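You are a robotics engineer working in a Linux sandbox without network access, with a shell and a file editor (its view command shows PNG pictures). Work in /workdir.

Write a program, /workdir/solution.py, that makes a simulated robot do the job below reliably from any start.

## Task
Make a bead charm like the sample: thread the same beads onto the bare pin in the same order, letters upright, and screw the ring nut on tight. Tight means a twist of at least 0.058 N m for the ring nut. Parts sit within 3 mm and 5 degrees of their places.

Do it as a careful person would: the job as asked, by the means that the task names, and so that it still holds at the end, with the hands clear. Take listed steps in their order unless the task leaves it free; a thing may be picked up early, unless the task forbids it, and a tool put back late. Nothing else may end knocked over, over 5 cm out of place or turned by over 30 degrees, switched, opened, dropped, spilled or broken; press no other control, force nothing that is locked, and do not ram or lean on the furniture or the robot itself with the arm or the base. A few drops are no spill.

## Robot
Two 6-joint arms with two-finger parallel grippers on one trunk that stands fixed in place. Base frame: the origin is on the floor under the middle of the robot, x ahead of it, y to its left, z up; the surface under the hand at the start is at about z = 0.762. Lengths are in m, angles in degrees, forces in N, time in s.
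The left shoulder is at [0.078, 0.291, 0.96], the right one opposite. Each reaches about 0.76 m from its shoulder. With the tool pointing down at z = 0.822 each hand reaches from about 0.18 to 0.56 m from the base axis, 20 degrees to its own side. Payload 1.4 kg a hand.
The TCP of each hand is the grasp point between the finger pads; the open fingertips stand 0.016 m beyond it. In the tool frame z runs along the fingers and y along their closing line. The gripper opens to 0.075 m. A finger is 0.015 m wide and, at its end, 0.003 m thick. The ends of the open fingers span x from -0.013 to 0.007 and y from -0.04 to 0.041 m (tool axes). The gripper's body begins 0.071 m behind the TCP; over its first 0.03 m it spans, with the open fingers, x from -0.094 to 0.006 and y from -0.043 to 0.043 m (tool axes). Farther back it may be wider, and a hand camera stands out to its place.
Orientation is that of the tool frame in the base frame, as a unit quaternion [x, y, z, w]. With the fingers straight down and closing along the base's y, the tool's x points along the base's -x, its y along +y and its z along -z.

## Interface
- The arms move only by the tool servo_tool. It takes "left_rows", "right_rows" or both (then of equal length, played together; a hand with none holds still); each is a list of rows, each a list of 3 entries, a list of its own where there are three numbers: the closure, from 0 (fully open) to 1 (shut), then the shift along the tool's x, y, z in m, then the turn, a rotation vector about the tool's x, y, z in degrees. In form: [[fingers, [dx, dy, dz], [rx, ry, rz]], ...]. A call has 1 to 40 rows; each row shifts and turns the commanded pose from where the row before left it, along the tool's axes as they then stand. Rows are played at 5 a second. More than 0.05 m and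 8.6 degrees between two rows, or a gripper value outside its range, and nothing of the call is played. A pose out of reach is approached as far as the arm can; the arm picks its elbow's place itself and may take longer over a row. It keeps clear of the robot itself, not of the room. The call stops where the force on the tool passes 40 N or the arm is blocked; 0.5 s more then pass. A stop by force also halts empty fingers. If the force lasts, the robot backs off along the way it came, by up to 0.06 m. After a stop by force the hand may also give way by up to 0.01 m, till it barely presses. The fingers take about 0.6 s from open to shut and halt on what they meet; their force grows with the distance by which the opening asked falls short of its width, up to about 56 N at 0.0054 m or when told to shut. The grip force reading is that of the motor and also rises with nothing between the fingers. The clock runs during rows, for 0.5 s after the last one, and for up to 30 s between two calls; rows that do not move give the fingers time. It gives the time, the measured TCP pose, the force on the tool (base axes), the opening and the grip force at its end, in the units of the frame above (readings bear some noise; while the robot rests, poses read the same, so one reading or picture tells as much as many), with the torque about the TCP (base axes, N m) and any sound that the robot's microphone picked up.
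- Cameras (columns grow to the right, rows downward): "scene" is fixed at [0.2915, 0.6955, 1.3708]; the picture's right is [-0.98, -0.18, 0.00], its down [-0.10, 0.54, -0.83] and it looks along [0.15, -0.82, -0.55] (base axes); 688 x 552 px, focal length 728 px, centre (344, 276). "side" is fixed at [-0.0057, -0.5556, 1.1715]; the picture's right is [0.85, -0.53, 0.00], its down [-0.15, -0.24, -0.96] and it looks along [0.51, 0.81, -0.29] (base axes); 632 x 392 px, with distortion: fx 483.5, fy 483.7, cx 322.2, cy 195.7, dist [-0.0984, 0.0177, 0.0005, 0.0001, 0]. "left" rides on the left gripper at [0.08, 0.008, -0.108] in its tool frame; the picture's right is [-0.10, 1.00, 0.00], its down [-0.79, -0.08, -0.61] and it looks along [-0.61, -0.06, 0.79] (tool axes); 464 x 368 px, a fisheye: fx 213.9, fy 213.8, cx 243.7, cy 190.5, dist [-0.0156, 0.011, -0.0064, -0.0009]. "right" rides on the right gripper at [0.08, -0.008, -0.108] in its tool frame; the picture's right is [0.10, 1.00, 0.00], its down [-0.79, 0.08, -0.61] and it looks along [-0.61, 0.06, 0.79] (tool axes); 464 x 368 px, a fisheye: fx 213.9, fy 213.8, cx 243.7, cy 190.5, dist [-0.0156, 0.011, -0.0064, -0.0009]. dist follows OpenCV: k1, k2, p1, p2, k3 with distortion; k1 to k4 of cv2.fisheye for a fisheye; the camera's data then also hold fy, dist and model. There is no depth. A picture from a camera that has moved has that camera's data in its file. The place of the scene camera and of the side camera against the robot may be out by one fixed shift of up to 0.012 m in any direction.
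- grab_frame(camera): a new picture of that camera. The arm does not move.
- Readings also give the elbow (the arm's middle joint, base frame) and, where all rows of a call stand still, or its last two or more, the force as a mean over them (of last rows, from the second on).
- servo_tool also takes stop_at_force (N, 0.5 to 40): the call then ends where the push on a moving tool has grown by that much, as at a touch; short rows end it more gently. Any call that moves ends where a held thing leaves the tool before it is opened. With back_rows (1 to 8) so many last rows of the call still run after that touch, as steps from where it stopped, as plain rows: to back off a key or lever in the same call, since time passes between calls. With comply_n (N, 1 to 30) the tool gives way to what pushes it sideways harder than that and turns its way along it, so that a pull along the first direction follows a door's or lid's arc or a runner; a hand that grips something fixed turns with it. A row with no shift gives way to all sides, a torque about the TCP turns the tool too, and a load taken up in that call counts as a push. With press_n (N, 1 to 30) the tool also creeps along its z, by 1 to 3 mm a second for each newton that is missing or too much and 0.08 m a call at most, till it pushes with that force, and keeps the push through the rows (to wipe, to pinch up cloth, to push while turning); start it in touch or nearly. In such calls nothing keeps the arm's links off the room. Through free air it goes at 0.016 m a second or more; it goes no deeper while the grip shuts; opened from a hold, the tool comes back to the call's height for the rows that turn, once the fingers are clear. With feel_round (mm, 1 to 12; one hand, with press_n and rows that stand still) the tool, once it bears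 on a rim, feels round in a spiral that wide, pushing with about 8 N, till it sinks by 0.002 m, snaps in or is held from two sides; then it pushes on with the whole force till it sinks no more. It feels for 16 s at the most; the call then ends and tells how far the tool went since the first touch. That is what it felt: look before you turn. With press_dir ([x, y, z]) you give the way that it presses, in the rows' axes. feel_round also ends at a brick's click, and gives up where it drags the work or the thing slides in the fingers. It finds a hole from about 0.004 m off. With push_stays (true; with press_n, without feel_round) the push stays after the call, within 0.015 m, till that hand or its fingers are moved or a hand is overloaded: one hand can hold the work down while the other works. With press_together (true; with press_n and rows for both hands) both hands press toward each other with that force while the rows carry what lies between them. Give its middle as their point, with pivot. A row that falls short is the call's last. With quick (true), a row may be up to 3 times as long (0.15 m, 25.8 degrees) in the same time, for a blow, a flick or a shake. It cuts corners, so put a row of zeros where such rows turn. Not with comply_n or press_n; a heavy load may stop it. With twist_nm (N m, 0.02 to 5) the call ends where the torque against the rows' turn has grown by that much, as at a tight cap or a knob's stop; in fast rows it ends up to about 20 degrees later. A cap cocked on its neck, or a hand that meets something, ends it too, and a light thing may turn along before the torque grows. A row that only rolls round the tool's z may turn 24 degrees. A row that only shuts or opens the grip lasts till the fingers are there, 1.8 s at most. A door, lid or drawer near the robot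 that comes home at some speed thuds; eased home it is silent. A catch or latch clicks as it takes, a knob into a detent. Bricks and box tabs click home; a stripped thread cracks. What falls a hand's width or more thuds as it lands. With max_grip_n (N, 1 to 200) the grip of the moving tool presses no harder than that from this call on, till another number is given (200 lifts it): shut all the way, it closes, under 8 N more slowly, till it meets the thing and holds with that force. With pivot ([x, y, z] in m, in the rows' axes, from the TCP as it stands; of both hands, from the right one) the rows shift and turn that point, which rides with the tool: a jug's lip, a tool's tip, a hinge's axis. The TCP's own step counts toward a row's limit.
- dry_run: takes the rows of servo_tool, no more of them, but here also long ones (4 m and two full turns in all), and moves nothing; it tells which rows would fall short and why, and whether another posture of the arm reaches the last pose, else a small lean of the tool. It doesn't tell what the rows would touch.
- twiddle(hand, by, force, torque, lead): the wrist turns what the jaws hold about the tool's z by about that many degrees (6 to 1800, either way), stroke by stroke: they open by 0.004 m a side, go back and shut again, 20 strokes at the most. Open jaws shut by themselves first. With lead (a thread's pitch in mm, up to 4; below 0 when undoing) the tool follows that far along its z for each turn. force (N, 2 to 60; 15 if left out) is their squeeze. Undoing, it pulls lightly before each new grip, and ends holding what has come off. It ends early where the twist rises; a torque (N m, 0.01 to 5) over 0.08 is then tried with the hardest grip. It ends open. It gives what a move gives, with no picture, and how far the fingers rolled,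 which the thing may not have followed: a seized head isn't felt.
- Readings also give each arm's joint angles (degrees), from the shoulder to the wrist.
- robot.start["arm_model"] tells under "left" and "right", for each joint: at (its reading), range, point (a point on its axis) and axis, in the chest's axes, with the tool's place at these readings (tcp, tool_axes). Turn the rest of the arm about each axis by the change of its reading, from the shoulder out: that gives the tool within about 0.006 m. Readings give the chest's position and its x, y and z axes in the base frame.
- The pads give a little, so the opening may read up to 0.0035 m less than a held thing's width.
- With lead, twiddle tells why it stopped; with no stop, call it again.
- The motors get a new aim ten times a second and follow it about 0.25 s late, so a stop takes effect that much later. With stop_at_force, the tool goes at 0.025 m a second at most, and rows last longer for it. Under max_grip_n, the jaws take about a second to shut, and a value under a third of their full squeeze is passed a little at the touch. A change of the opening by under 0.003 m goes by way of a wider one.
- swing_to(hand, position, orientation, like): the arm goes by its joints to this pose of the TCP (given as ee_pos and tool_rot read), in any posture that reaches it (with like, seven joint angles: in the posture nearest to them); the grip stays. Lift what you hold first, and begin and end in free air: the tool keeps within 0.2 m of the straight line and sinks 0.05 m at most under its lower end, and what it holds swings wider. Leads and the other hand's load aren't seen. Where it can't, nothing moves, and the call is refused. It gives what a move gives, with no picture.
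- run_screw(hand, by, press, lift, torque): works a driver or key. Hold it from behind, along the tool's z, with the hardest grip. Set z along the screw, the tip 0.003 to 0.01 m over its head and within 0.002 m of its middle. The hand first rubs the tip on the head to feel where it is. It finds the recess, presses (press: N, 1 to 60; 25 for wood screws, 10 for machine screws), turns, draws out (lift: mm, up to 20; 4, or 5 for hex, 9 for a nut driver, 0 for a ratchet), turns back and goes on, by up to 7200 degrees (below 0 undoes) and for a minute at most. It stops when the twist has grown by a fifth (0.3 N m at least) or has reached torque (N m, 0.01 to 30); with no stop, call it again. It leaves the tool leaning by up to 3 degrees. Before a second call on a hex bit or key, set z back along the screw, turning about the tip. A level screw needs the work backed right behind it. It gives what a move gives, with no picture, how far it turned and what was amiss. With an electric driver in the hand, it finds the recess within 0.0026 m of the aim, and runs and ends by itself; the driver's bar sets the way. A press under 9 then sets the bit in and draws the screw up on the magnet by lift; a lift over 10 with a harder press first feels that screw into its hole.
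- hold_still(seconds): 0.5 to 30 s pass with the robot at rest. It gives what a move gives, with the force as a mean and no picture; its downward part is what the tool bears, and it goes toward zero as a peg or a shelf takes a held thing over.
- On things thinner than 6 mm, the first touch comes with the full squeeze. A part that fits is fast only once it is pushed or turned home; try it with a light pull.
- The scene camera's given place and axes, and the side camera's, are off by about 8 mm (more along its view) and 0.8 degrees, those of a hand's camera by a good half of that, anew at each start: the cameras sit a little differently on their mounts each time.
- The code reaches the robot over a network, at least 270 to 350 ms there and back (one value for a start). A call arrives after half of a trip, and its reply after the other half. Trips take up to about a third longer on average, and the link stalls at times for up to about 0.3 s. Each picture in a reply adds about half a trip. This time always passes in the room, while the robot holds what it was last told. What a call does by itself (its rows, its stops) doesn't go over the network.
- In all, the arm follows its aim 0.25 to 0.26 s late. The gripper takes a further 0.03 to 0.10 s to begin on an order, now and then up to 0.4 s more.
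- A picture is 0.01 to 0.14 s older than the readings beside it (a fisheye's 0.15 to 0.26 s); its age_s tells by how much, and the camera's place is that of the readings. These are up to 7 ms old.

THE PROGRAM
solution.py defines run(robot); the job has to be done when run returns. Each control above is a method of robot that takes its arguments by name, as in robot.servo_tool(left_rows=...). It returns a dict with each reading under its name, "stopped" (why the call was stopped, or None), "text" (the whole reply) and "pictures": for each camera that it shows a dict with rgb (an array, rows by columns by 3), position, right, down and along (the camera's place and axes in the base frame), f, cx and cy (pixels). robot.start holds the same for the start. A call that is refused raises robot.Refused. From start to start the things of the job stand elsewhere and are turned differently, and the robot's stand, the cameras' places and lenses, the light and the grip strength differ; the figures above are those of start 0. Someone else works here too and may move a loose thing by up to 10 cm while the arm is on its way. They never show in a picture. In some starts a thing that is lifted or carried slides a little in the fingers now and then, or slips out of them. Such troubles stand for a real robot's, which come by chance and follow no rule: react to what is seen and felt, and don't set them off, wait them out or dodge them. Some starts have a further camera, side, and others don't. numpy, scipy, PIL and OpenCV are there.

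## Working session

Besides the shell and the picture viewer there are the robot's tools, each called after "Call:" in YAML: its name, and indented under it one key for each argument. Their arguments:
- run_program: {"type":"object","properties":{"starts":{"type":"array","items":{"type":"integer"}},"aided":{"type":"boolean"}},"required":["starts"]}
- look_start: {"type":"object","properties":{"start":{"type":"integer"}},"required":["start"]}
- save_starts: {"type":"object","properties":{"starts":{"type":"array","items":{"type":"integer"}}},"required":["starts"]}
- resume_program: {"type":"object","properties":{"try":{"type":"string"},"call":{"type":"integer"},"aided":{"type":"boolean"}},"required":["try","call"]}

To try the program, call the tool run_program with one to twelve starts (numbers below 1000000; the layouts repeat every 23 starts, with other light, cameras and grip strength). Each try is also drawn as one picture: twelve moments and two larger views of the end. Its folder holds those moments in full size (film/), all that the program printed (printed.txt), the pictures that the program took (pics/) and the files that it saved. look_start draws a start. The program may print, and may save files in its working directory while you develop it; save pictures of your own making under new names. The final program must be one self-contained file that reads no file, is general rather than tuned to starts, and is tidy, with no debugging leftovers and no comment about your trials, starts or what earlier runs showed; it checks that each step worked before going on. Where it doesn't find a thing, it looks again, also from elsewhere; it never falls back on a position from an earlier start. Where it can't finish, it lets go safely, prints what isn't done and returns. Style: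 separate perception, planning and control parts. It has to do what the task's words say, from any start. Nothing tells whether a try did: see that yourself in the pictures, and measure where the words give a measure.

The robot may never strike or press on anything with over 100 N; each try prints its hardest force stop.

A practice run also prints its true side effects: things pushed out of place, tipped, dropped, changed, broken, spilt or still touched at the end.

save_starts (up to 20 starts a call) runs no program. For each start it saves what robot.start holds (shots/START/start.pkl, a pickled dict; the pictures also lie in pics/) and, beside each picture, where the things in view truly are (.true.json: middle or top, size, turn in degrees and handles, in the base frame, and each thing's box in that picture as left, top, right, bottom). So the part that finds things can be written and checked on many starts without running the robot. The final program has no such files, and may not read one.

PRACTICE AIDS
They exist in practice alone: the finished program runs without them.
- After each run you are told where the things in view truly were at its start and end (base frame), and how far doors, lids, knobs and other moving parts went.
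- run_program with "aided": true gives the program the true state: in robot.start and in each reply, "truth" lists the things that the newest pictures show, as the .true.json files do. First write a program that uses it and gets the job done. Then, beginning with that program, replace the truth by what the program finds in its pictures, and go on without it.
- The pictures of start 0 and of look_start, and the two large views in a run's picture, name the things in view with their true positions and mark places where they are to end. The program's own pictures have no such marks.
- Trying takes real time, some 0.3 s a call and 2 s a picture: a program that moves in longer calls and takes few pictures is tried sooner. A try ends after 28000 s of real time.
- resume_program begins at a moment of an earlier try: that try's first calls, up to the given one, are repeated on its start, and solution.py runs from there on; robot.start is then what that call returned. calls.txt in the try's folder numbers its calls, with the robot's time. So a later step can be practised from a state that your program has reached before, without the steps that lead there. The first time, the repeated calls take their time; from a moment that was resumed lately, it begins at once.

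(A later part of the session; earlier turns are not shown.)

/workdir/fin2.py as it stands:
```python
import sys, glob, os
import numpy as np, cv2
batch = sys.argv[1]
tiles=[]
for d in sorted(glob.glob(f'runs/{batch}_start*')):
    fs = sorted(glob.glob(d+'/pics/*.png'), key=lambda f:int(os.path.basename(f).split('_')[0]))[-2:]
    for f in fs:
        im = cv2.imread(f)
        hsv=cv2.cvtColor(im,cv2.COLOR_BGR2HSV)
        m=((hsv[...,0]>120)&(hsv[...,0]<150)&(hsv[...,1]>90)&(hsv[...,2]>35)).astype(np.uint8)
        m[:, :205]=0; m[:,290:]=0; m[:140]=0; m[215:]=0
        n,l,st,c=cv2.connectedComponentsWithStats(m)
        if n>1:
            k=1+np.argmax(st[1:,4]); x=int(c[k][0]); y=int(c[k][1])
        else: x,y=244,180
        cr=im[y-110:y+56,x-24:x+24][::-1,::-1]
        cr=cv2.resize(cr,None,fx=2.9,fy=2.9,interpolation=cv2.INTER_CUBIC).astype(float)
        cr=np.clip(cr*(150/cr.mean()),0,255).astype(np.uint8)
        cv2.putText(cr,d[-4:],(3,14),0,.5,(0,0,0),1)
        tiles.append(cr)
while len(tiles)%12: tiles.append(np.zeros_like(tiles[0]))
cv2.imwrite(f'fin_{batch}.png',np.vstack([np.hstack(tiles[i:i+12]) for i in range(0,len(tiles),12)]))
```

```bash
cd /workdir; for s in 2040 2041 2043 2045; do echo "#### $s"; sed -n '/== .*nut/,$p' runs/040_start$s/notes.txt | grep -v "^  ring\|^  twist\|follow\|  aim\|   gap" | cut -c1-140 | head -32; done; cmp lib.py solution.py && python3 -m py_compile solution.py && grep -c "INDUCED\|wrapfn\|pickle" solution.py; cp solution.py sol_v8.py
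```

```text
#### 2040
== ring nut t 640.90 cpu 109
 plan R az 159 lean 30 eff 30 cost 3.0 at 240.0,13.7,779.4 err -16.0,3.7,0.4 y169 t0 / y177 t0 B 0.73
 plan R az 163 lean 30 eff 30 cost 10.4 at 238.0,12.7,779.6 err -18.0,2.7,0.6 y173 t0 / y177 t0 B 0.76
  held -2.2,-0.1,-3.2 turn 0 t2 / y163 t2 B 0.65 cost 298.0 op 3.60
  held 2.0,0.3,2.6 turn 0 t1 / y51 t4 B 0.78 cost 166.0 op 3.60
  watch d 268 aside -88 off -0.4,0.2,-1.2 clar 0.43
 range 30.8,-7.0,99.0
 range 45.0,-21.0,113.0
 > look_at
 read btEKAMwp 0.28
end t 1106.10 calls 570 cpu 133
#### 2041
== ring nut t 643.60 cpu 105
 plan R az -17 lean 30 eff 30 cost 1.8 at 499.6,-143.1,776.8 err -16.4,-10.1,-2.2 y163 t0 / y172 t0 B 0.78
 plan R az -20 lean 30 eff 30 cost 2.5 at 498.9,-142.4,779.4 err -17.1,-9.4,0.4 y-20 t0 / y172 t0 B 0.70
  held -1.3,-0.2,-1.9 turn 0 t0 / y159 t1 B 0.70 cost 81.0 op 3.70
  held -0.2,-0.0,-0.2 turn 0 t1 / y160 t0 B 0.62 cost 93.0 op 3.70
  held 1.1,-0.0,1.6 turn 0 t1 / y-149 t1 B 0.83 cost 90.0 op 3.70
  watch d 250 aside -81 off -1.0,-0.8,0.1 clar 0.56
  held 1.4,0.0,2.0 turn 0 t1 / y-149 t1 B 0.79 cost 105.0 op 3.30
INDUCED DROP
 range 30.4,-38.0,104.0
 range 45.0,-44.0,108.0
 > look_at
 read btEKAMwp 0.10
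end t 1223.30 calls 658 cpu 134
#### 2043
== ring nut t 781.00 cpu 142
 plan R az -18 lean 30r10 eff 30 cost 7.3 at 520.5,-159.3,778.2 err -12.5,-8.3,-0.8 y162 t0 / y160 t0 B 0.61
 plan R az -22 lean 30r10 eff 30 cost 8.5 at 520.2,-158.0,779.5 err -12.8,-7.0,0.5 y158 t0 / y160 t0 B 0.62
  held -0.3,-0.2,-0.4 turn 0 t10 / y160 t9 B 0.60 cost 158.0 op 3.50
  watch d 249 aside -70 off 1.7,2.2,-0.3 clar 0.42
INDUCED DROP
 range 30.4,-53.0,107.0
 range 45.0,-53.0,107.0
 > look_at
 read btEKAMwp 0.15
end t 1288.80 calls 654 cpu 167
#### 2045
== ring nut t 743.20 cpu 111
 plan L az -33 lean 40 eff 40 cost 2.2 at 675.2,151.2,775.6 err 8.2,-24.8,-3.4 y147 t0 / y-25 t0 B 0.57
 plan L az -26 lean 40 eff 40 cost 2.5 at 675.3,152.4,779.3 err 8.3,-23.6,0.3 y-26 t0 / y-25 t0 B 0.69
  held -1.0,0.3,-1.0 turn 0 t0 / y-23 t1 B 0.89 cost 44.0 op 3.50
  held 0.1,0.0,0.1 turn 0 t0 / y-23 t2 B 0.93 cost 35.0 op 3.50
  watch d 269 aside 72 off -0.4,0.1,-0.6 clar 0.52
INDUCED DROP
 range 40.5,-75.0,3.0
 range 65.0,-97.0,27.0
 > look_at
 read btEKAMwp 0.24
end t 1210.90 calls 730 cpu 137
0
```

Call:
run_program:
  starts: [2025,2026,2028,2029,2030,2031,2032,2033,2034,2035]

```text
start 2025: the program ran to its end; ended at 1163 s after 694 calls; force stops 0; side effects: none; picture: runs/041_start2025/film.png
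truly, at the start (base frame, m): black disc bead middle [0.512, 0.04, 0.768], turned 96.0 degrees; teal barrel bead middle [0.583, 0.231, 0.773], turned -29.0 degrees; green letter bead middle [0.454, -0.039, 0.771], turned -69.0 degrees; yellow letter bead middle [0.33, 0.013, 0.771], turned 52.0 degrees; orange letter bead middle [0.297, 0.075, 0.771], turned 165.0 degrees; pink letter bead middle [0.506, -0.01, 0.771], turned 25.0 degrees; white disc bead middle [0.395, 0.025, 0.768], turned -116.0 degrees; purple round bead middle [0.701, 0.201, 0.771], turned 47.0 degrees; ring nut middle [0.407, 0.081, 0.779], turned 147.0 degrees; yellow disc bead middle [0.353, 0.175, 0.774], turned -90.0 degrees; red round bead middle [0.408, 0.23, 0.777], turned -91.0 degrees; charm pin middle [0.46, 0.055, 0.855], turned -90.0 degrees; bead board middle [0.435, 0.23, 0.765], turned -90.0 degrees; white letter bead middle [0.463, 0.285, 0.777], turned -82.0 degrees; blue barrel bead middle [0.518, 0.23, 0.779], turned -99.0 degrees; folder middle [0.395, 0.529, 0.81], turned -88.0 degrees
truly, at the end (base frame, m): black disc bead middle [0.46, 0.055, 0.796], turned 65.0 degrees; teal barrel bead middle [0.46, 0.054, 0.813], turned -79.0 degrees; green letter bead middle [0.46, 0.055, 0.833], turned -94.0 degrees; yellow letter bead middle [0.46, 0.055, 0.851], turned 15.0 degrees; orange letter bead middle [0.46, 0.055, 0.869], turned 104.0 degrees; pink letter bead middle [0.46, 0.055, 0.887], turned 26.0 degrees; white disc bead middle [0.46, 0.055, 0.902], turned -123.0 degrees; purple round bead middle [0.46, 0.055, 0.917], turned 13.0 degrees; ring nut middle [0.46, 0.055, 0.944], turned 83.0 degrees; folder middle [0.395, 0.529, 0.81], turned -88.0 degrees; folder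 middle [0.395, 0.533, 0.8], turned -93.0 degrees; folder middle [0.395, 0.551, 0.79], turned -85.0 degrees; folder middle [0.395, 0.541, 0.778], turned -92.0 degrees; folder middle [0.395, 0.545, 0.766], turned -87.0 degrees; red round bead middle [0.408, 0.23, 0.777], turned -91.0 degrees; white letter bead middle [0.463, 0.285, 0.777], turned -82.0 degrees
The charm is made and its nut is tight.

start 2026: the program ran to its end; ended at 1197 s after 616 calls; force stops 0; side effects: none; picture: runs/041_start2026/film.png
truly, at the start (base frame, m): black disc bead middle [0.334, -0.04, 0.768], turned 70.0 degrees; teal barrel bead middle [0.447, -0.199, 0.773], turned 154.0 degrees; green letter bead middle [0.505, -0.104, 0.771], turned -145.0 degrees; yellow letter bead middle [0.381, -0.043, 0.771], turned 80.0 degrees; orange letter bead middle [0.515, -0.142, 0.771], turned 102.0 degrees; pink letter bead middle [0.291, 0.162, 0.771], turned 28.0 degrees; white disc bead middle [0.652, 0.013, 0.768], turned -157.0 degrees; purple round bead middle [0.638, 0.131, 0.771], turned -120.0 degrees; ring nut middle [0.397, -0.138, 0.779], turned -104.0 degrees; folder middle [0.395, 0.379, 0.81], turned -88.0 degrees; folder middle [0.395, 0.383, 0.8], turned -93.0 degrees; folder middle [0.395, 0.401, 0.79], turned -85.0 degrees; folder middle [0.395, 0.391, 0.778], turned -92.0 degrees; folder middle [0.395, 0.395, 0.766], turned -87.0 degrees; charm pin middle [0.46, -0.095, 0.855], turned -90.0 degrees; yellow disc bead middle [0.353, 0.025, 0.774], turned -90.0 degrees
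truly, at the end (base frame, m): black disc bead middle [0.46, -0.095, 0.796], turned 64.0 degrees; teal barrel bead middle [0.46, -0.095, 0.813], turned 172.0 degrees; green letter bead middle [0.46, -0.095, 0.833], turned -68.0 degrees; yellow letter bead middle [0.46, -0.096, 0.851], turned 19.0 degrees; orange letter bead middle [0.46, -0.096, 0.869], turned 19.0 degrees; pink letter bead middle [0.46, -0.096, 0.887], turned -72.0 degrees; white disc bead middle [0.459, -0.095, 0.902], turned -162.0 degrees; purple round bead middle [0.459, -0.095, 0.917], turned -162.0 degrees; ring nut middle [0.46, -0.095, 0.944], turned 135.0 degrees; folder middle [0.395, 0.379, 0.81], turned -88.0 degrees; paste tub lid middle [0.41, 0.652, 0.908], turned -90.0 degrees; folder middle [0.395, 0.383, 0.8], turned -93.0 degrees; folder middle [0.395, 0.401, 0.79], turned -85.0 degrees; folder middle [0.395, 0.391, 0.778], turned -92.0 degrees; folder middle [0.395, 0.395, 0.766], turned -87.0 degrees; paste tub middle [0.41, 0.652, 0.836], turned -90.0 degrees
The charm is made and its nut is tight.

start 2028: the program ran to its end; ended at 1146 s after 559 calls; force stops 0; side effects: none; picture: runs/041_start2028/film.png
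truly, at the start (base frame, m): black disc bead middle [0.244, 0.241, 0.768], turned -154.0 degrees; teal barrel bead middle [0.414, -0.049, 0.773], turned -107.0 degrees; green letter bead middle [0.474, 0.017, 0.771], turned 0.0 degrees; yellow letter bead middle [0.351, 0.083, 0.771], turned -16.0 degrees; orange letter bead middle [0.317, 0.342, 0.771], turned -51.0 degrees; pink letter bead middle [0.337, -0.004, 0.771], turned -170.0 degrees; white disc bead middle [0.434, 0.182, 0.774], turned -144.0 degrees; purple round bead middle [0.603, 0.199, 0.771], turned -102.0 degrees; ring nut middle [0.396, -0.114, 0.779], turned 124.0 degrees; red round bead middle [0.358, 0.23, 0.777], turned -91.0 degrees; yellow disc bead middle [0.303, 0.175, 0.774], turned -90.0 degrees; white letter bead middle [0.413, 0.285, 0.777], turned -82.0 degrees; bead board middle [0.385, 0.23, 0.765], turned -90.0 degrees; blue barrel bead middle [0.468, 0.23, 0.779], turned -99.0 degrees; charm pin middle [0.41, 0.055, 0.855], turned -90.0 degrees; sample charm middle [0.61, -0.051, 0.866], turned -127.0 degrees
truly, at the end (base frame, m): black disc bead middle [0.41, 0.055, 0.796], turned 128.0 degrees; teal barrel bead middle [0.41, 0.055, 0.813], turned -133.0 degrees; green letter bead middle [0.41, 0.055, 0.833], turned -44.0 degrees; yellow letter bead middle [0.41, 0.055, 0.851], turned -47.0 degrees; orange letter bead middle [0.41, 0.055, 0.869], turned 128.0 degrees; pink letter bead middle [0.41, 0.055, 0.887], turned 132.0 degrees; white disc bead middle [0.41, 0.055, 0.902], turned -176.0 degrees; purple round bead middle [0.41, 0.055, 0.917], turned -174.0 degrees; ring nut middle [0.41, 0.055, 0.944], turned 36.0 degrees; folder middle [0.345, 0.529, 0.81],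 turned -88.0 degrees; folder middle [0.345, 0.533, 0.8], turned -93.0 degrees; folder middle [0.345, 0.551, 0.79], turned -85.0 degrees; folder middle [0.345, 0.541, 0.778], turned -92.0 degrees; folder middle [0.345, 0.545, 0.766], turned -87.0 degrees; white letter bead middle [0.413, 0.285, 0.777], turned -82.0 degrees; red round bead middle [0.358, 0.23, 0.777], turned -91.0 degrees
The charm is made and its nut is tight.

start 2029: the program ran to its end; ended at 1257 s after 742 calls; force stops 0; side effects: none; picture: runs/041_start2029/film.png
truly, at the start (base frame, m): black disc bead middle [0.499, -0.079, 0.768], turned -164.0 degrees; teal barrel bead middle [0.339, 0.006, 0.773], turned 32.0 degrees; green letter bead middle [0.509, 0.053, 0.771], turned 1.0 degrees; yellow letter bead middle [0.532, 0.008, 0.771], turned -97.0 degrees; orange letter bead middle [0.458, 0.058, 0.774], turned 110.0 degrees; pink letter bead middle [0.571, 0.279, 0.771], turned 39.0 degrees; white disc bead middle [0.328, -0.119, 0.768], turned 86.0 degrees; purple round bead middle [0.382, -0.114, 0.771], turned -7.0 degrees; ring nut middle [0.357, -0.052, 0.779], turned -18.0 degrees; folder middle [0.395, 0.479, 0.81], turned -88.0 degrees; folder middle [0.395, 0.483, 0.8], turned -93.0 degrees; folder middle [0.395, 0.501, 0.79], turned -85.0 degrees; folder middle [0.395, 0.491, 0.778], turned -92.0 degrees; folder middle [0.395, 0.495, 0.766], turned -87.0 degrees; charm pin middle [0.46, 0.005, 0.855], turned -90.0 degrees; paste tub lid middle [0.41, 0.752, 0.908], turned -90.0 degrees
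truly, at the end (base frame, m): black disc bead middle [0.46, 0.005, 0.796], turned -156.0 degrees; teal barrel bead middle [0.46, 0.005, 0.813], turned 37.0 degrees; green letter bead middle [0.46, 0.005, 0.833], turned 40.0 degrees; yellow letter bead middle [0.46, 0.004, 0.851], turned -53.0 degrees; orange letter bead middle [0.46, 0.004, 0.869], turned 115.0 degrees; pink letter bead middle [0.46, 0.004, 0.887], turned -64.0 degrees; white disc bead middle [0.46, 0.004, 0.902], turned 117.0 degrees; purple round bead middle [0.46, 0.005, 0.917], turned 18.0 degrees; ring nut middle [0.46, 0.005, 0.944], turned -102.0 degrees; folder middle [0.395, 0.479, 0.81], turned -88.0 degrees; folder middle [0.395, 0.483, 0.8], turned -93.0 degrees; folder middle [0.395, 0.501, 0.79], turned -85.0 degrees; folder middle [0.395, 0.491, 0.778], turned -92.0 degrees; folder middle [0.395, 0.495, 0.766], turned -87.0 degrees; paste tub lid middle [0.41, 0.752, 0.908], turned -90.0 degrees; paste tub middle [0.41, 0.752, 0.836], turned -90.0 degrees
The charm is made and its nut is tight.

start 2030: the program ran to its end; ended at 1070 s after 581 calls; force stops 0; side effects: none; picture: runs/041_start2030/film.png
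truly, at the start (base frame, m): black disc bead middle [0.637, 0.085, 0.768], turned 151.0 degrees; teal barrel bead middle [0.673, 0.18, 0.773], turned 100.0 degrees; green letter bead middle [0.365, -0.007, 0.771], turned 4.0 degrees; yellow letter bead middle [0.496, 0.11, 0.771], turned -167.0 degrees; orange letter bead middle [0.401, 0.109, 0.771], turned -47.0 degrees; pink letter bead middle [0.452, 0.117, 0.771], turned -123.0 degrees; white disc bead middle [0.451, -0.11, 0.768], turned -25.0 degrees; purple round bead middle [0.465, -0.056, 0.771], turned -129.0 degrees; ring nut middle [0.544, 0.066, 0.779], turned -65.0 degrees; yellow disc bead middle [0.353, 0.175, 0.774], turned -90.0 degrees; red round bead middle [0.408, 0.23, 0.777], turned -91.0 degrees; charm pin middle [0.46, 0.055, 0.855], turned -90.0 degrees; bead board middle [0.435, 0.23, 0.765], turned -90.0 degrees; white letter bead middle [0.463, 0.285, 0.777], turned -82.0 degrees; blue barrel bead middle [0.518, 0.23, 0.779], turned -99.0 degrees; sample charm middle [0.575, -0.099, 0.866], turned -61.0 degrees
truly, at the end (base frame, m): black disc bead middle [0.46, 0.055, 0.796], turned 143.0 degrees; teal barrel bead middle [0.46, 0.055, 0.813], turned 71.0 degrees; green letter bead middle [0.46, 0.056, 0.833], turned 38.0 degrees; yellow letter bead middle [0.46, 0.055, 0.851], turned -127.0 degrees; orange letter bead middle [0.461, 0.055, 0.869], turned -36.0 degrees; pink letter bead middle [0.46, 0.055, 0.887], turned -129.0 degrees; white disc bead middle [0.46, 0.055, 0.902], turned -13.0 degrees; purple round bead middle [0.46, 0.055, 0.917], turned -130.0 degrees; ring nut middle [0.46, 0.055, 0.944], turned -100.0 degrees; folder middle [0.395, 0.529, 0.81], turned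 -88.0 degrees; folder middle [0.395, 0.533, 0.8], turned -93.0 degrees; folder middle [0.395, 0.551, 0.79], turned -85.0 degrees; folder middle [0.395, 0.541, 0.778], turned -92.0 degrees; folder middle [0.395, 0.545, 0.766], turned -87.0 degrees; red round bead middle [0.408, 0.23, 0.777], turned -91.0 degrees; white letter bead middle [0.463, 0.285, 0.777], turned -82.0 degrees
The charm is made and its nut is tight.

start 2031: the program ran to its end; ended at 1223 s after 619 calls; force stops 0; side effects: none; picture: runs/041_start2031/film.png
truly, at the start (base frame, m): black disc bead middle [0.527, -0.071, 0.768], turned -60.0 degrees; teal barrel bead middle [0.582, 0.22, 0.773], turned -176.0 degrees; green letter bead middle [0.337, 0.32, 0.777], turned -61.0 degrees; yellow letter bead middle [0.42, 0.13, 0.771], turned -147.0 degrees; orange letter bead middle [0.362, -0.028, 0.771], turned -118.0 degrees; pink letter bead middle [0.433, 0.024, 0.771], turned -77.0 degrees; white disc bead middle [0.542, 0.074, 0.768], turned 77.0 degrees; purple round bead middle [0.306, 0.143, 0.771], turned 42.0 degrees; ring nut middle [0.349, 0.025, 0.779], turned 98.0 degrees; yellow disc bead middle [0.344, 0.225, 0.774], turned -86.0 degrees; charm pin middle [0.46, 0.105, 0.855], turned -90.0 degrees; red round bead middle [0.395, 0.284, 0.777], turned -87.0 degrees; bead board middle [0.422, 0.286, 0.765], turned -86.0 degrees; white letter bead middle [0.446, 0.343, 0.777], turned -78.0 degrees; blue barrel bead middle [0.505, 0.292, 0.779], turned -95.0 degrees; sample charm middle [0.656, -0.006, 0.866], turned -121.0 degrees
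truly, at the end (base frame, m): black disc bead middle [0.46, 0.104, 0.796], turned -54.0 degrees; teal barrel bead middle [0.46, 0.105, 0.813], turned 149.0 degrees; green letter bead middle [0.46, 0.105, 0.833], turned -135.0 degrees; yellow letter bead middle [0.46, 0.105, 0.851], turned -135.0 degrees; orange letter bead middle [0.46, 0.105, 0.869], turned -145.0 degrees; pink letter bead middle [0.46, 0.105, 0.887], turned -60.0 degrees; white disc bead middle [0.46, 0.105, 0.902], turned 41.0 degrees; purple round bead middle [0.46, 0.105, 0.917], turned 51.0 degrees; ring nut middle [0.46, 0.105, 0.944], turned 47.0 degrees; folder middle [0.395, 0.579, 0.81], turned -88.0 degrees; folder middle [0.395, 0.583, 0.8], turned -93.0 degrees; folder middle [0.395, 0.601, 0.79], turned -85.0 degrees; folder middle [0.395, 0.591, 0.778], turned -92.0 degrees; folder middle [0.395, 0.595, 0.766], turned -87.0 degrees; red round bead middle [0.395, 0.284, 0.777], turned -87.0 degrees; white letter bead middle [0.446, 0.343, 0.777], turned -78.0 degrees
The charm is made and its nut is tight.

start 2032: the program ran to its end; ended at 1195 s after 717 calls; force stops 0; side effects: none; picture: runs/041_start2032/film.png
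truly, at the start (base frame, m): black disc bead middle [0.416, 0.115, 0.772], turned 154.0 degrees; teal barrel bead middle [0.388, 0.025, 0.773], turned 44.0 degrees; green letter bead middle [0.636, 0.206, 0.771], turned -5.0 degrees; yellow letter bead middle [0.466, 0.189, 0.777], turned 134.0 degrees; orange letter bead middle [0.412, -0.157, 0.771], turned -34.0 degrees; pink letter bead middle [0.45, 0.065, 0.771], turned 68.0 degrees; white disc bead middle [0.528, -0.106, 0.768], turned -49.0 degrees; purple round bead middle [0.343, 0.081, 0.771], turned -105.0 degrees; ring nut middle [0.45, 0.009, 0.779], turned -164.0 degrees; folder middle [0.445, 0.479, 0.81], turned -88.0 degrees; folder middle [0.445, 0.483, 0.8], turned -93.0 degrees; folder middle [0.445, 0.501, 0.79], turned -85.0 degrees; folder middle [0.445, 0.491, 0.778], turned -92.0 degrees; folder middle [0.445, 0.495, 0.766], turned -87.0 degrees; charm pin middle [0.51, 0.005, 0.855], turned -90.0 degrees; paste tub lid middle [0.46, 0.752, 0.908], turned -90.0 degrees
truly, at the end (base frame, m): black disc bead middle [0.51, 0.005, 0.796], turned -176.0 degrees; teal barrel bead middle [0.51, 0.005, 0.813], turned 40.0 degrees; green letter bead middle [0.509, 0.005, 0.833], turned -46.0 degrees; yellow letter bead middle [0.51, 0.005, 0.851], turned 39.0 degrees; orange letter bead middle [0.51, 0.005, 0.869], turned -52.0 degrees; pink letter bead middle [0.51, 0.005, 0.887], turned 40.0 degrees; white disc bead middle [0.51, 0.005, 0.902], turned -69.0 degrees; purple round bead middle [0.51, 0.005, 0.917], turned -127.0 degrees; ring nut middle [0.51, 0.005, 0.944], turned 88.0 degrees; folder middle [0.445, 0.479, 0.81], turned -88.0 degrees; folder middle [0.445, 0.483, 0.8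], turned -93.0 degrees; folder middle [0.445, 0.501, 0.79], turned -85.0 degrees; folder middle [0.445, 0.491, 0.778], turned -92.0 degrees; folder middle [0.445, 0.495, 0.766], turned -87.0 degrees; white letter bead middle [0.47, 0.263, 0.777], turned -79.0 degrees; red round bead middle [0.418, 0.205, 0.777], turned -88.0 degrees
The charm is made and its nut is tight.

start 2033: the program ran to its end; ended at 1118 s after 594 calls; force stops 0; side effects: none; picture: runs/041_start2033/film.png
truly, at the start (base frame, m): black disc bead middle [0.45, 0.338, 0.768], turned 104.0 degrees; teal barrel bead middle [0.466, -0.061, 0.773], turned -123.0 degrees; green letter bead middle [0.367, -0.045, 0.771], turned -121.0 degrees; yellow letter bead middle [0.552, 0.113, 0.771], turned -72.0 degrees; orange letter bead middle [0.347, 0.319, 0.771], turned -13.0 degrees; pink letter bead middle [0.595, 0.04, 0.771], turned 119.0 degrees; white disc bead middle [0.588, 0.312, 0.771], turned 50.0 degrees; purple round bead middle [0.67, 0.218, 0.771], turned 37.0 degrees; ring nut middle [0.376, 0.065, 0.779], turned 126.0 degrees; sample charm middle [0.571, -0.118, 0.866], turned -103.0 degrees; yellow disc bead middle [0.422, 0.144, 0.774], turned -83.0 degrees; red round bead middle [0.471, 0.205, 0.777], turned -84.0 degrees; white letter bead middle [0.519, 0.266, 0.777], turned -75.0 degrees; bead board middle [0.498, 0.208, 0.765], turned -83.0 degrees; folder middle [0.445, 0.529, 0.81], turned -88.0 degrees; folder middle [0.445, 0.533, 0.8], turned -93.0 degrees
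truly, at the end (base frame, m): black disc bead middle [0.511, 0.055, 0.796], turned -33.0 degrees; teal barrel bead middle [0.511, 0.055, 0.813], turned -141.0 degrees; green letter bead middle [0.51, 0.055, 0.833], turned -54.0 degrees; yellow letter bead middle [0.511, 0.055, 0.851], turned -148.0 degrees; orange letter bead middle [0.51, 0.055, 0.869], turned -55.0 degrees; pink letter bead middle [0.511, 0.055, 0.887], turned 130.0 degrees; white disc bead middle [0.51, 0.055, 0.902], turned -56.0 degrees; purple round bead middle [0.51, 0.055, 0.917], turned -20.0 degrees; ring nut middle [0.51, 0.055, 0.944], turned 80.0 degrees; folder middle [0.445, 0.529, 0.81], turned -88.0 degrees; folder middle [0.445, 0.533, 0.8], turned -93.0 degrees; folder middle [0.445, 0.551, 0.79], turned -85.0 degrees; folder middle [0.445, 0.541, 0.778], turned -92.0 degrees; folder middle [0.445, 0.545, 0.766], turned -87.0 degrees; sample charm middle [0.571, -0.118, 0.866], turned -103.0 degrees; red round bead middle [0.471, 0.205, 0.777], turned -84.0 degrees
The charm is made and its nut is tight.

start 2034: the program ran to its end; ended at 1150 s after 611 calls; force stops 0; side effects: none; picture: runs/041_start2034/film.png
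truly, at the start (base frame, m): black disc bead middle [0.316, 0.022, 0.768], turned 87.0 degrees; teal barrel bead middle [0.337, -0.119, 0.773], turned -111.0 degrees; green letter bead middle [0.61, 0.108, 0.771], turned -22.0 degrees; yellow letter bead middle [0.455, 0.062, 0.777], turned -113.0 degrees; orange letter bead middle [0.409, -0.001, 0.771], turned 25.0 degrees; pink letter bead middle [0.365, -0.197, 0.771], turned -42.0 degrees; white disc bead middle [0.294, 0.21, 0.768], turned -57.0 degrees; purple round bead middle [0.495, 0.075, 0.777], turned 153.0 degrees; ring nut middle [0.473, -0.194, 0.779], turned 11.0 degrees; yellow disc bead middle [0.338, 0.083, 0.774], turned -90.0 degrees; red round bead middle [0.393, 0.138, 0.777], turned -91.0 degrees; bead board middle [0.42, 0.138, 0.765], turned -90.0 degrees; white letter bead middle [0.448, 0.193, 0.777], turned -82.0 degrees; charm pin middle [0.46, -0.045, 0.855], turned -90.0 degrees; blue barrel bead middle [0.503, 0.138, 0.779], turned -99.0 degrees; folder middle [0.395, 0.429, 0.81], turned -88.0 degrees
truly, at the end (base frame, m): black disc bead middle [0.46, -0.045, 0.796], turned 57.0 degrees; teal barrel bead middle [0.46, -0.046, 0.813], turned -141.0 degrees; green letter bead middle [0.46, -0.045, 0.833], turned -53.0 degrees; yellow letter bead middle [0.46, -0.045, 0.851], turned -150.0 degrees; orange letter bead middle [0.46, -0.045, 0.869], turned 16.0 degrees; pink letter bead middle [0.46, -0.046, 0.887], turned -72.0 degrees; white disc bead middle [0.46, -0.045, 0.902], turned -60.0 degrees; purple round bead middle [0.46, -0.045, 0.917], turned 127.0 degrees; ring nut middle [0.46, -0.045, 0.944], turned -34.0 degrees; folder middle [0.395, 0.429, 0.81], turned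 -88.0 degrees; folder middle [0.395, 0.433, 0.8], turned -93.0 degrees; folder middle [0.395, 0.451, 0.79], turned -85.0 degrees; folder middle [0.395, 0.441, 0.778], turned -92.0 degrees; folder middle [0.395, 0.445, 0.766], turned -87.0 degrees; paste tub lid middle [0.41, 0.702, 0.908], turned -90.0 degrees; sample charm middle [0.549, -0.249, 0.866], turned -83.0 degrees
The charm is made and its nut is tight.

start 2035: the program ran to its end; ended at 1203 s after 657 calls; force stops 0; side effects: none; picture: runs/041_start2035/film.png
truly, at the start (base frame, m): black disc bead middle [0.405, 0.173, 0.774], turned 149.0 degrees; teal barrel bead middle [0.343, 0.232, 0.773], turned -159.0 degrees; green letter bead middle [0.346, 0.159, 0.771], turned -74.0 degrees; yellow letter bead middle [0.458, 0.222, 0.775], turned 130.0 degrees; orange letter bead middle [0.618, 0.062, 0.771], turned 70.0 degrees; pink letter bead middle [0.601, 0.237, 0.771], turned -69.0 degrees; white disc bead middle [0.42, -0.163, 0.768], turned 116.0 degrees; purple round bead middle [0.406, -0.088, 0.771], turned 26.0 degrees; ring nut middle [0.414, -0.219, 0.779], turned -128.0 degrees; folder middle [0.445, 0.429, 0.81], turned -88.0 degrees; folder middle [0.445, 0.433, 0.8], turned -93.0 degrees; folder middle [0.445, 0.451, 0.79], turned -85.0 degrees; folder middle [0.445, 0.441, 0.778], turned -92.0 degrees; folder middle [0.445, 0.445, 0.766], turned -87.0 degrees; paste tub lid middle [0.46, 0.702, 0.908], turned -90.0 degrees; paste tub middle [0.46, 0.702, 0.836], turned -90.0 degrees
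truly, at the end (base frame, m): black disc bead middle [0.51, -0.045, 0.796], turned 115.0 degrees; teal barrel bead middle [0.51, -0.045, 0.813], turned 89.0 degrees; green letter bead middle [0.51, -0.045, 0.833], turned -155.0 degrees; yellow letter bead middle [0.51, -0.045, 0.851], turned 45.0 degrees; orange letter bead middle [0.511, -0.045, 0.869], turned 45.0 degrees; pink letter bead middle [0.51, -0.045, 0.887], turned -136.0 degrees; white disc bead middle [0.51, -0.045, 0.902], turned 138.0 degrees; purple round bead middle [0.51, -0.045, 0.917], turned 22.0 degrees; ring nut middle [0.51, -0.045, 0.944], turned 151.0 degrees; folder middle [0.445, 0.429, 0.81], turned -88.0 degrees; folder middle [0.445, 0.433, 0.8], turned -93.0 degrees; folder middle [0.445, 0.451, 0.79], turned -85.0 degrees; folder middle [0.445, 0.441, 0.778], turned -92.0 degrees; folder middle [0.445, 0.445, 0.766], turned -87.0 degrees; paste tub lid middle [0.46, 0.702, 0.908], turned -90.0 degrees; paste tub middle [0.46, 0.702, 0.836], turned -90.0 degrees
The charm is made and its nut is tight.
```

```bash
cd /workdir; python3 fin2.py 041; cmp solution.py sol_v8.py && cmp solution.py runs/041_start2025/solution.py && echo "solution.py is the tested file"; grep -n "open(\|pickle\|truth\|imwrite\|imread\|np.load" solution.py; cat runs/041_start*/printed.txt | sort | uniq -c; python3 -m pyflakes solution.py 2>&1 | head
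```

```text
solution.py is the tested file
     10 The charm is made and its nut is tight.
python3.13: No module named pyflakes
```

View /workdir/fin_041.png

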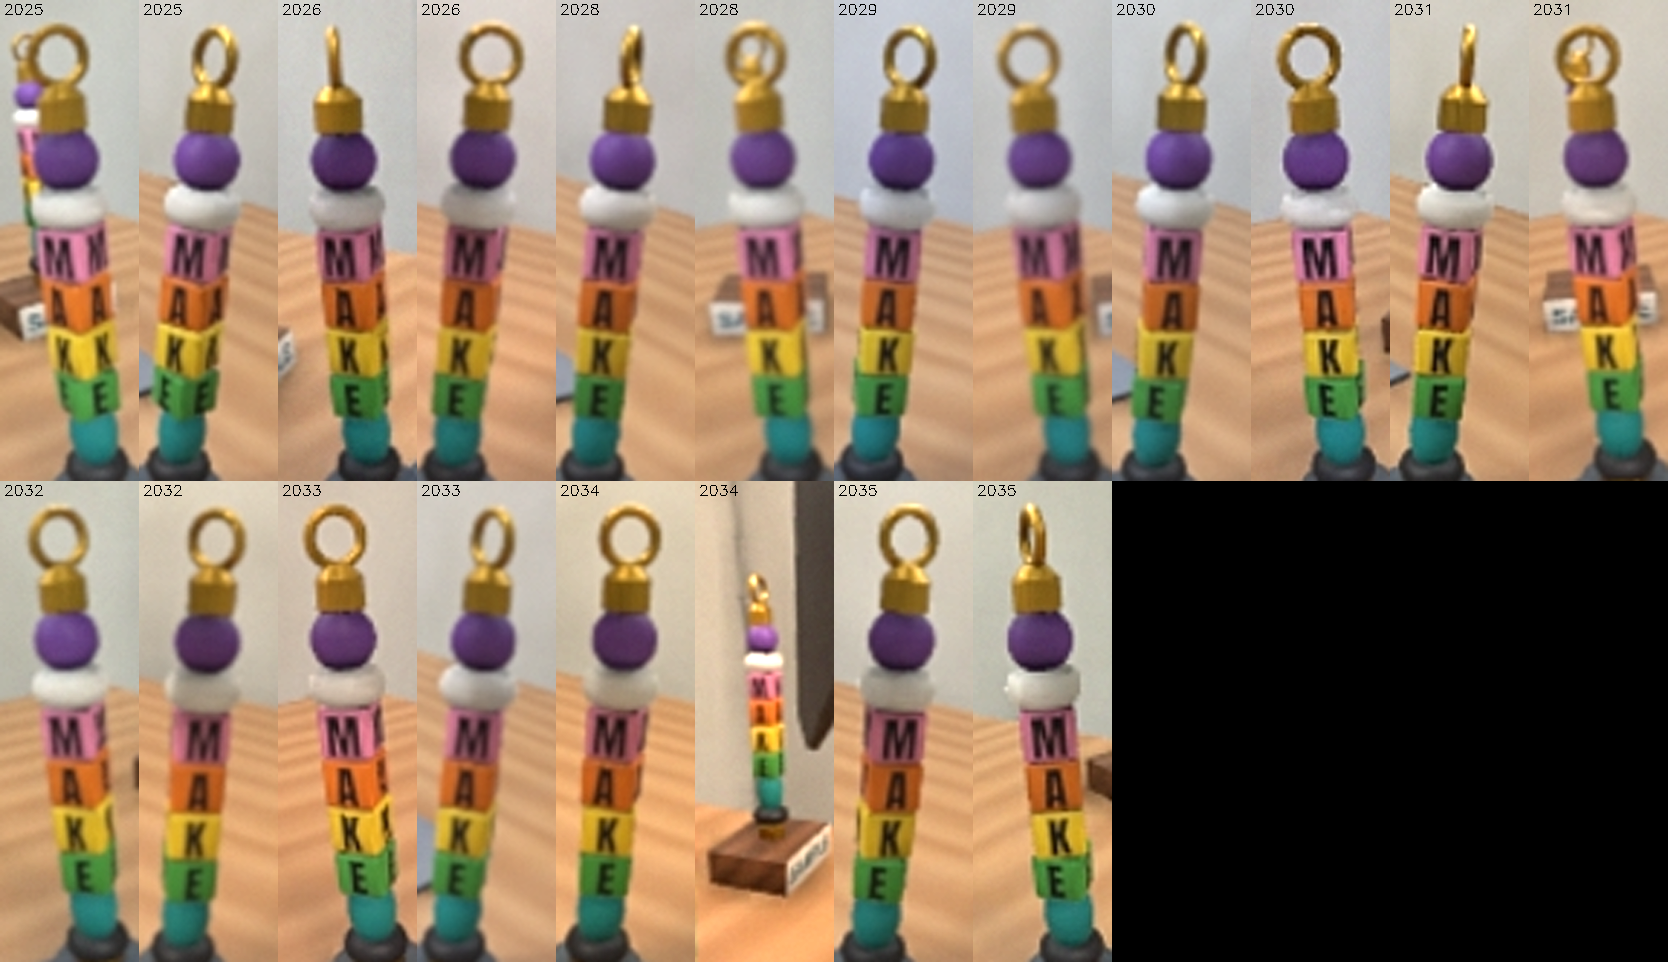

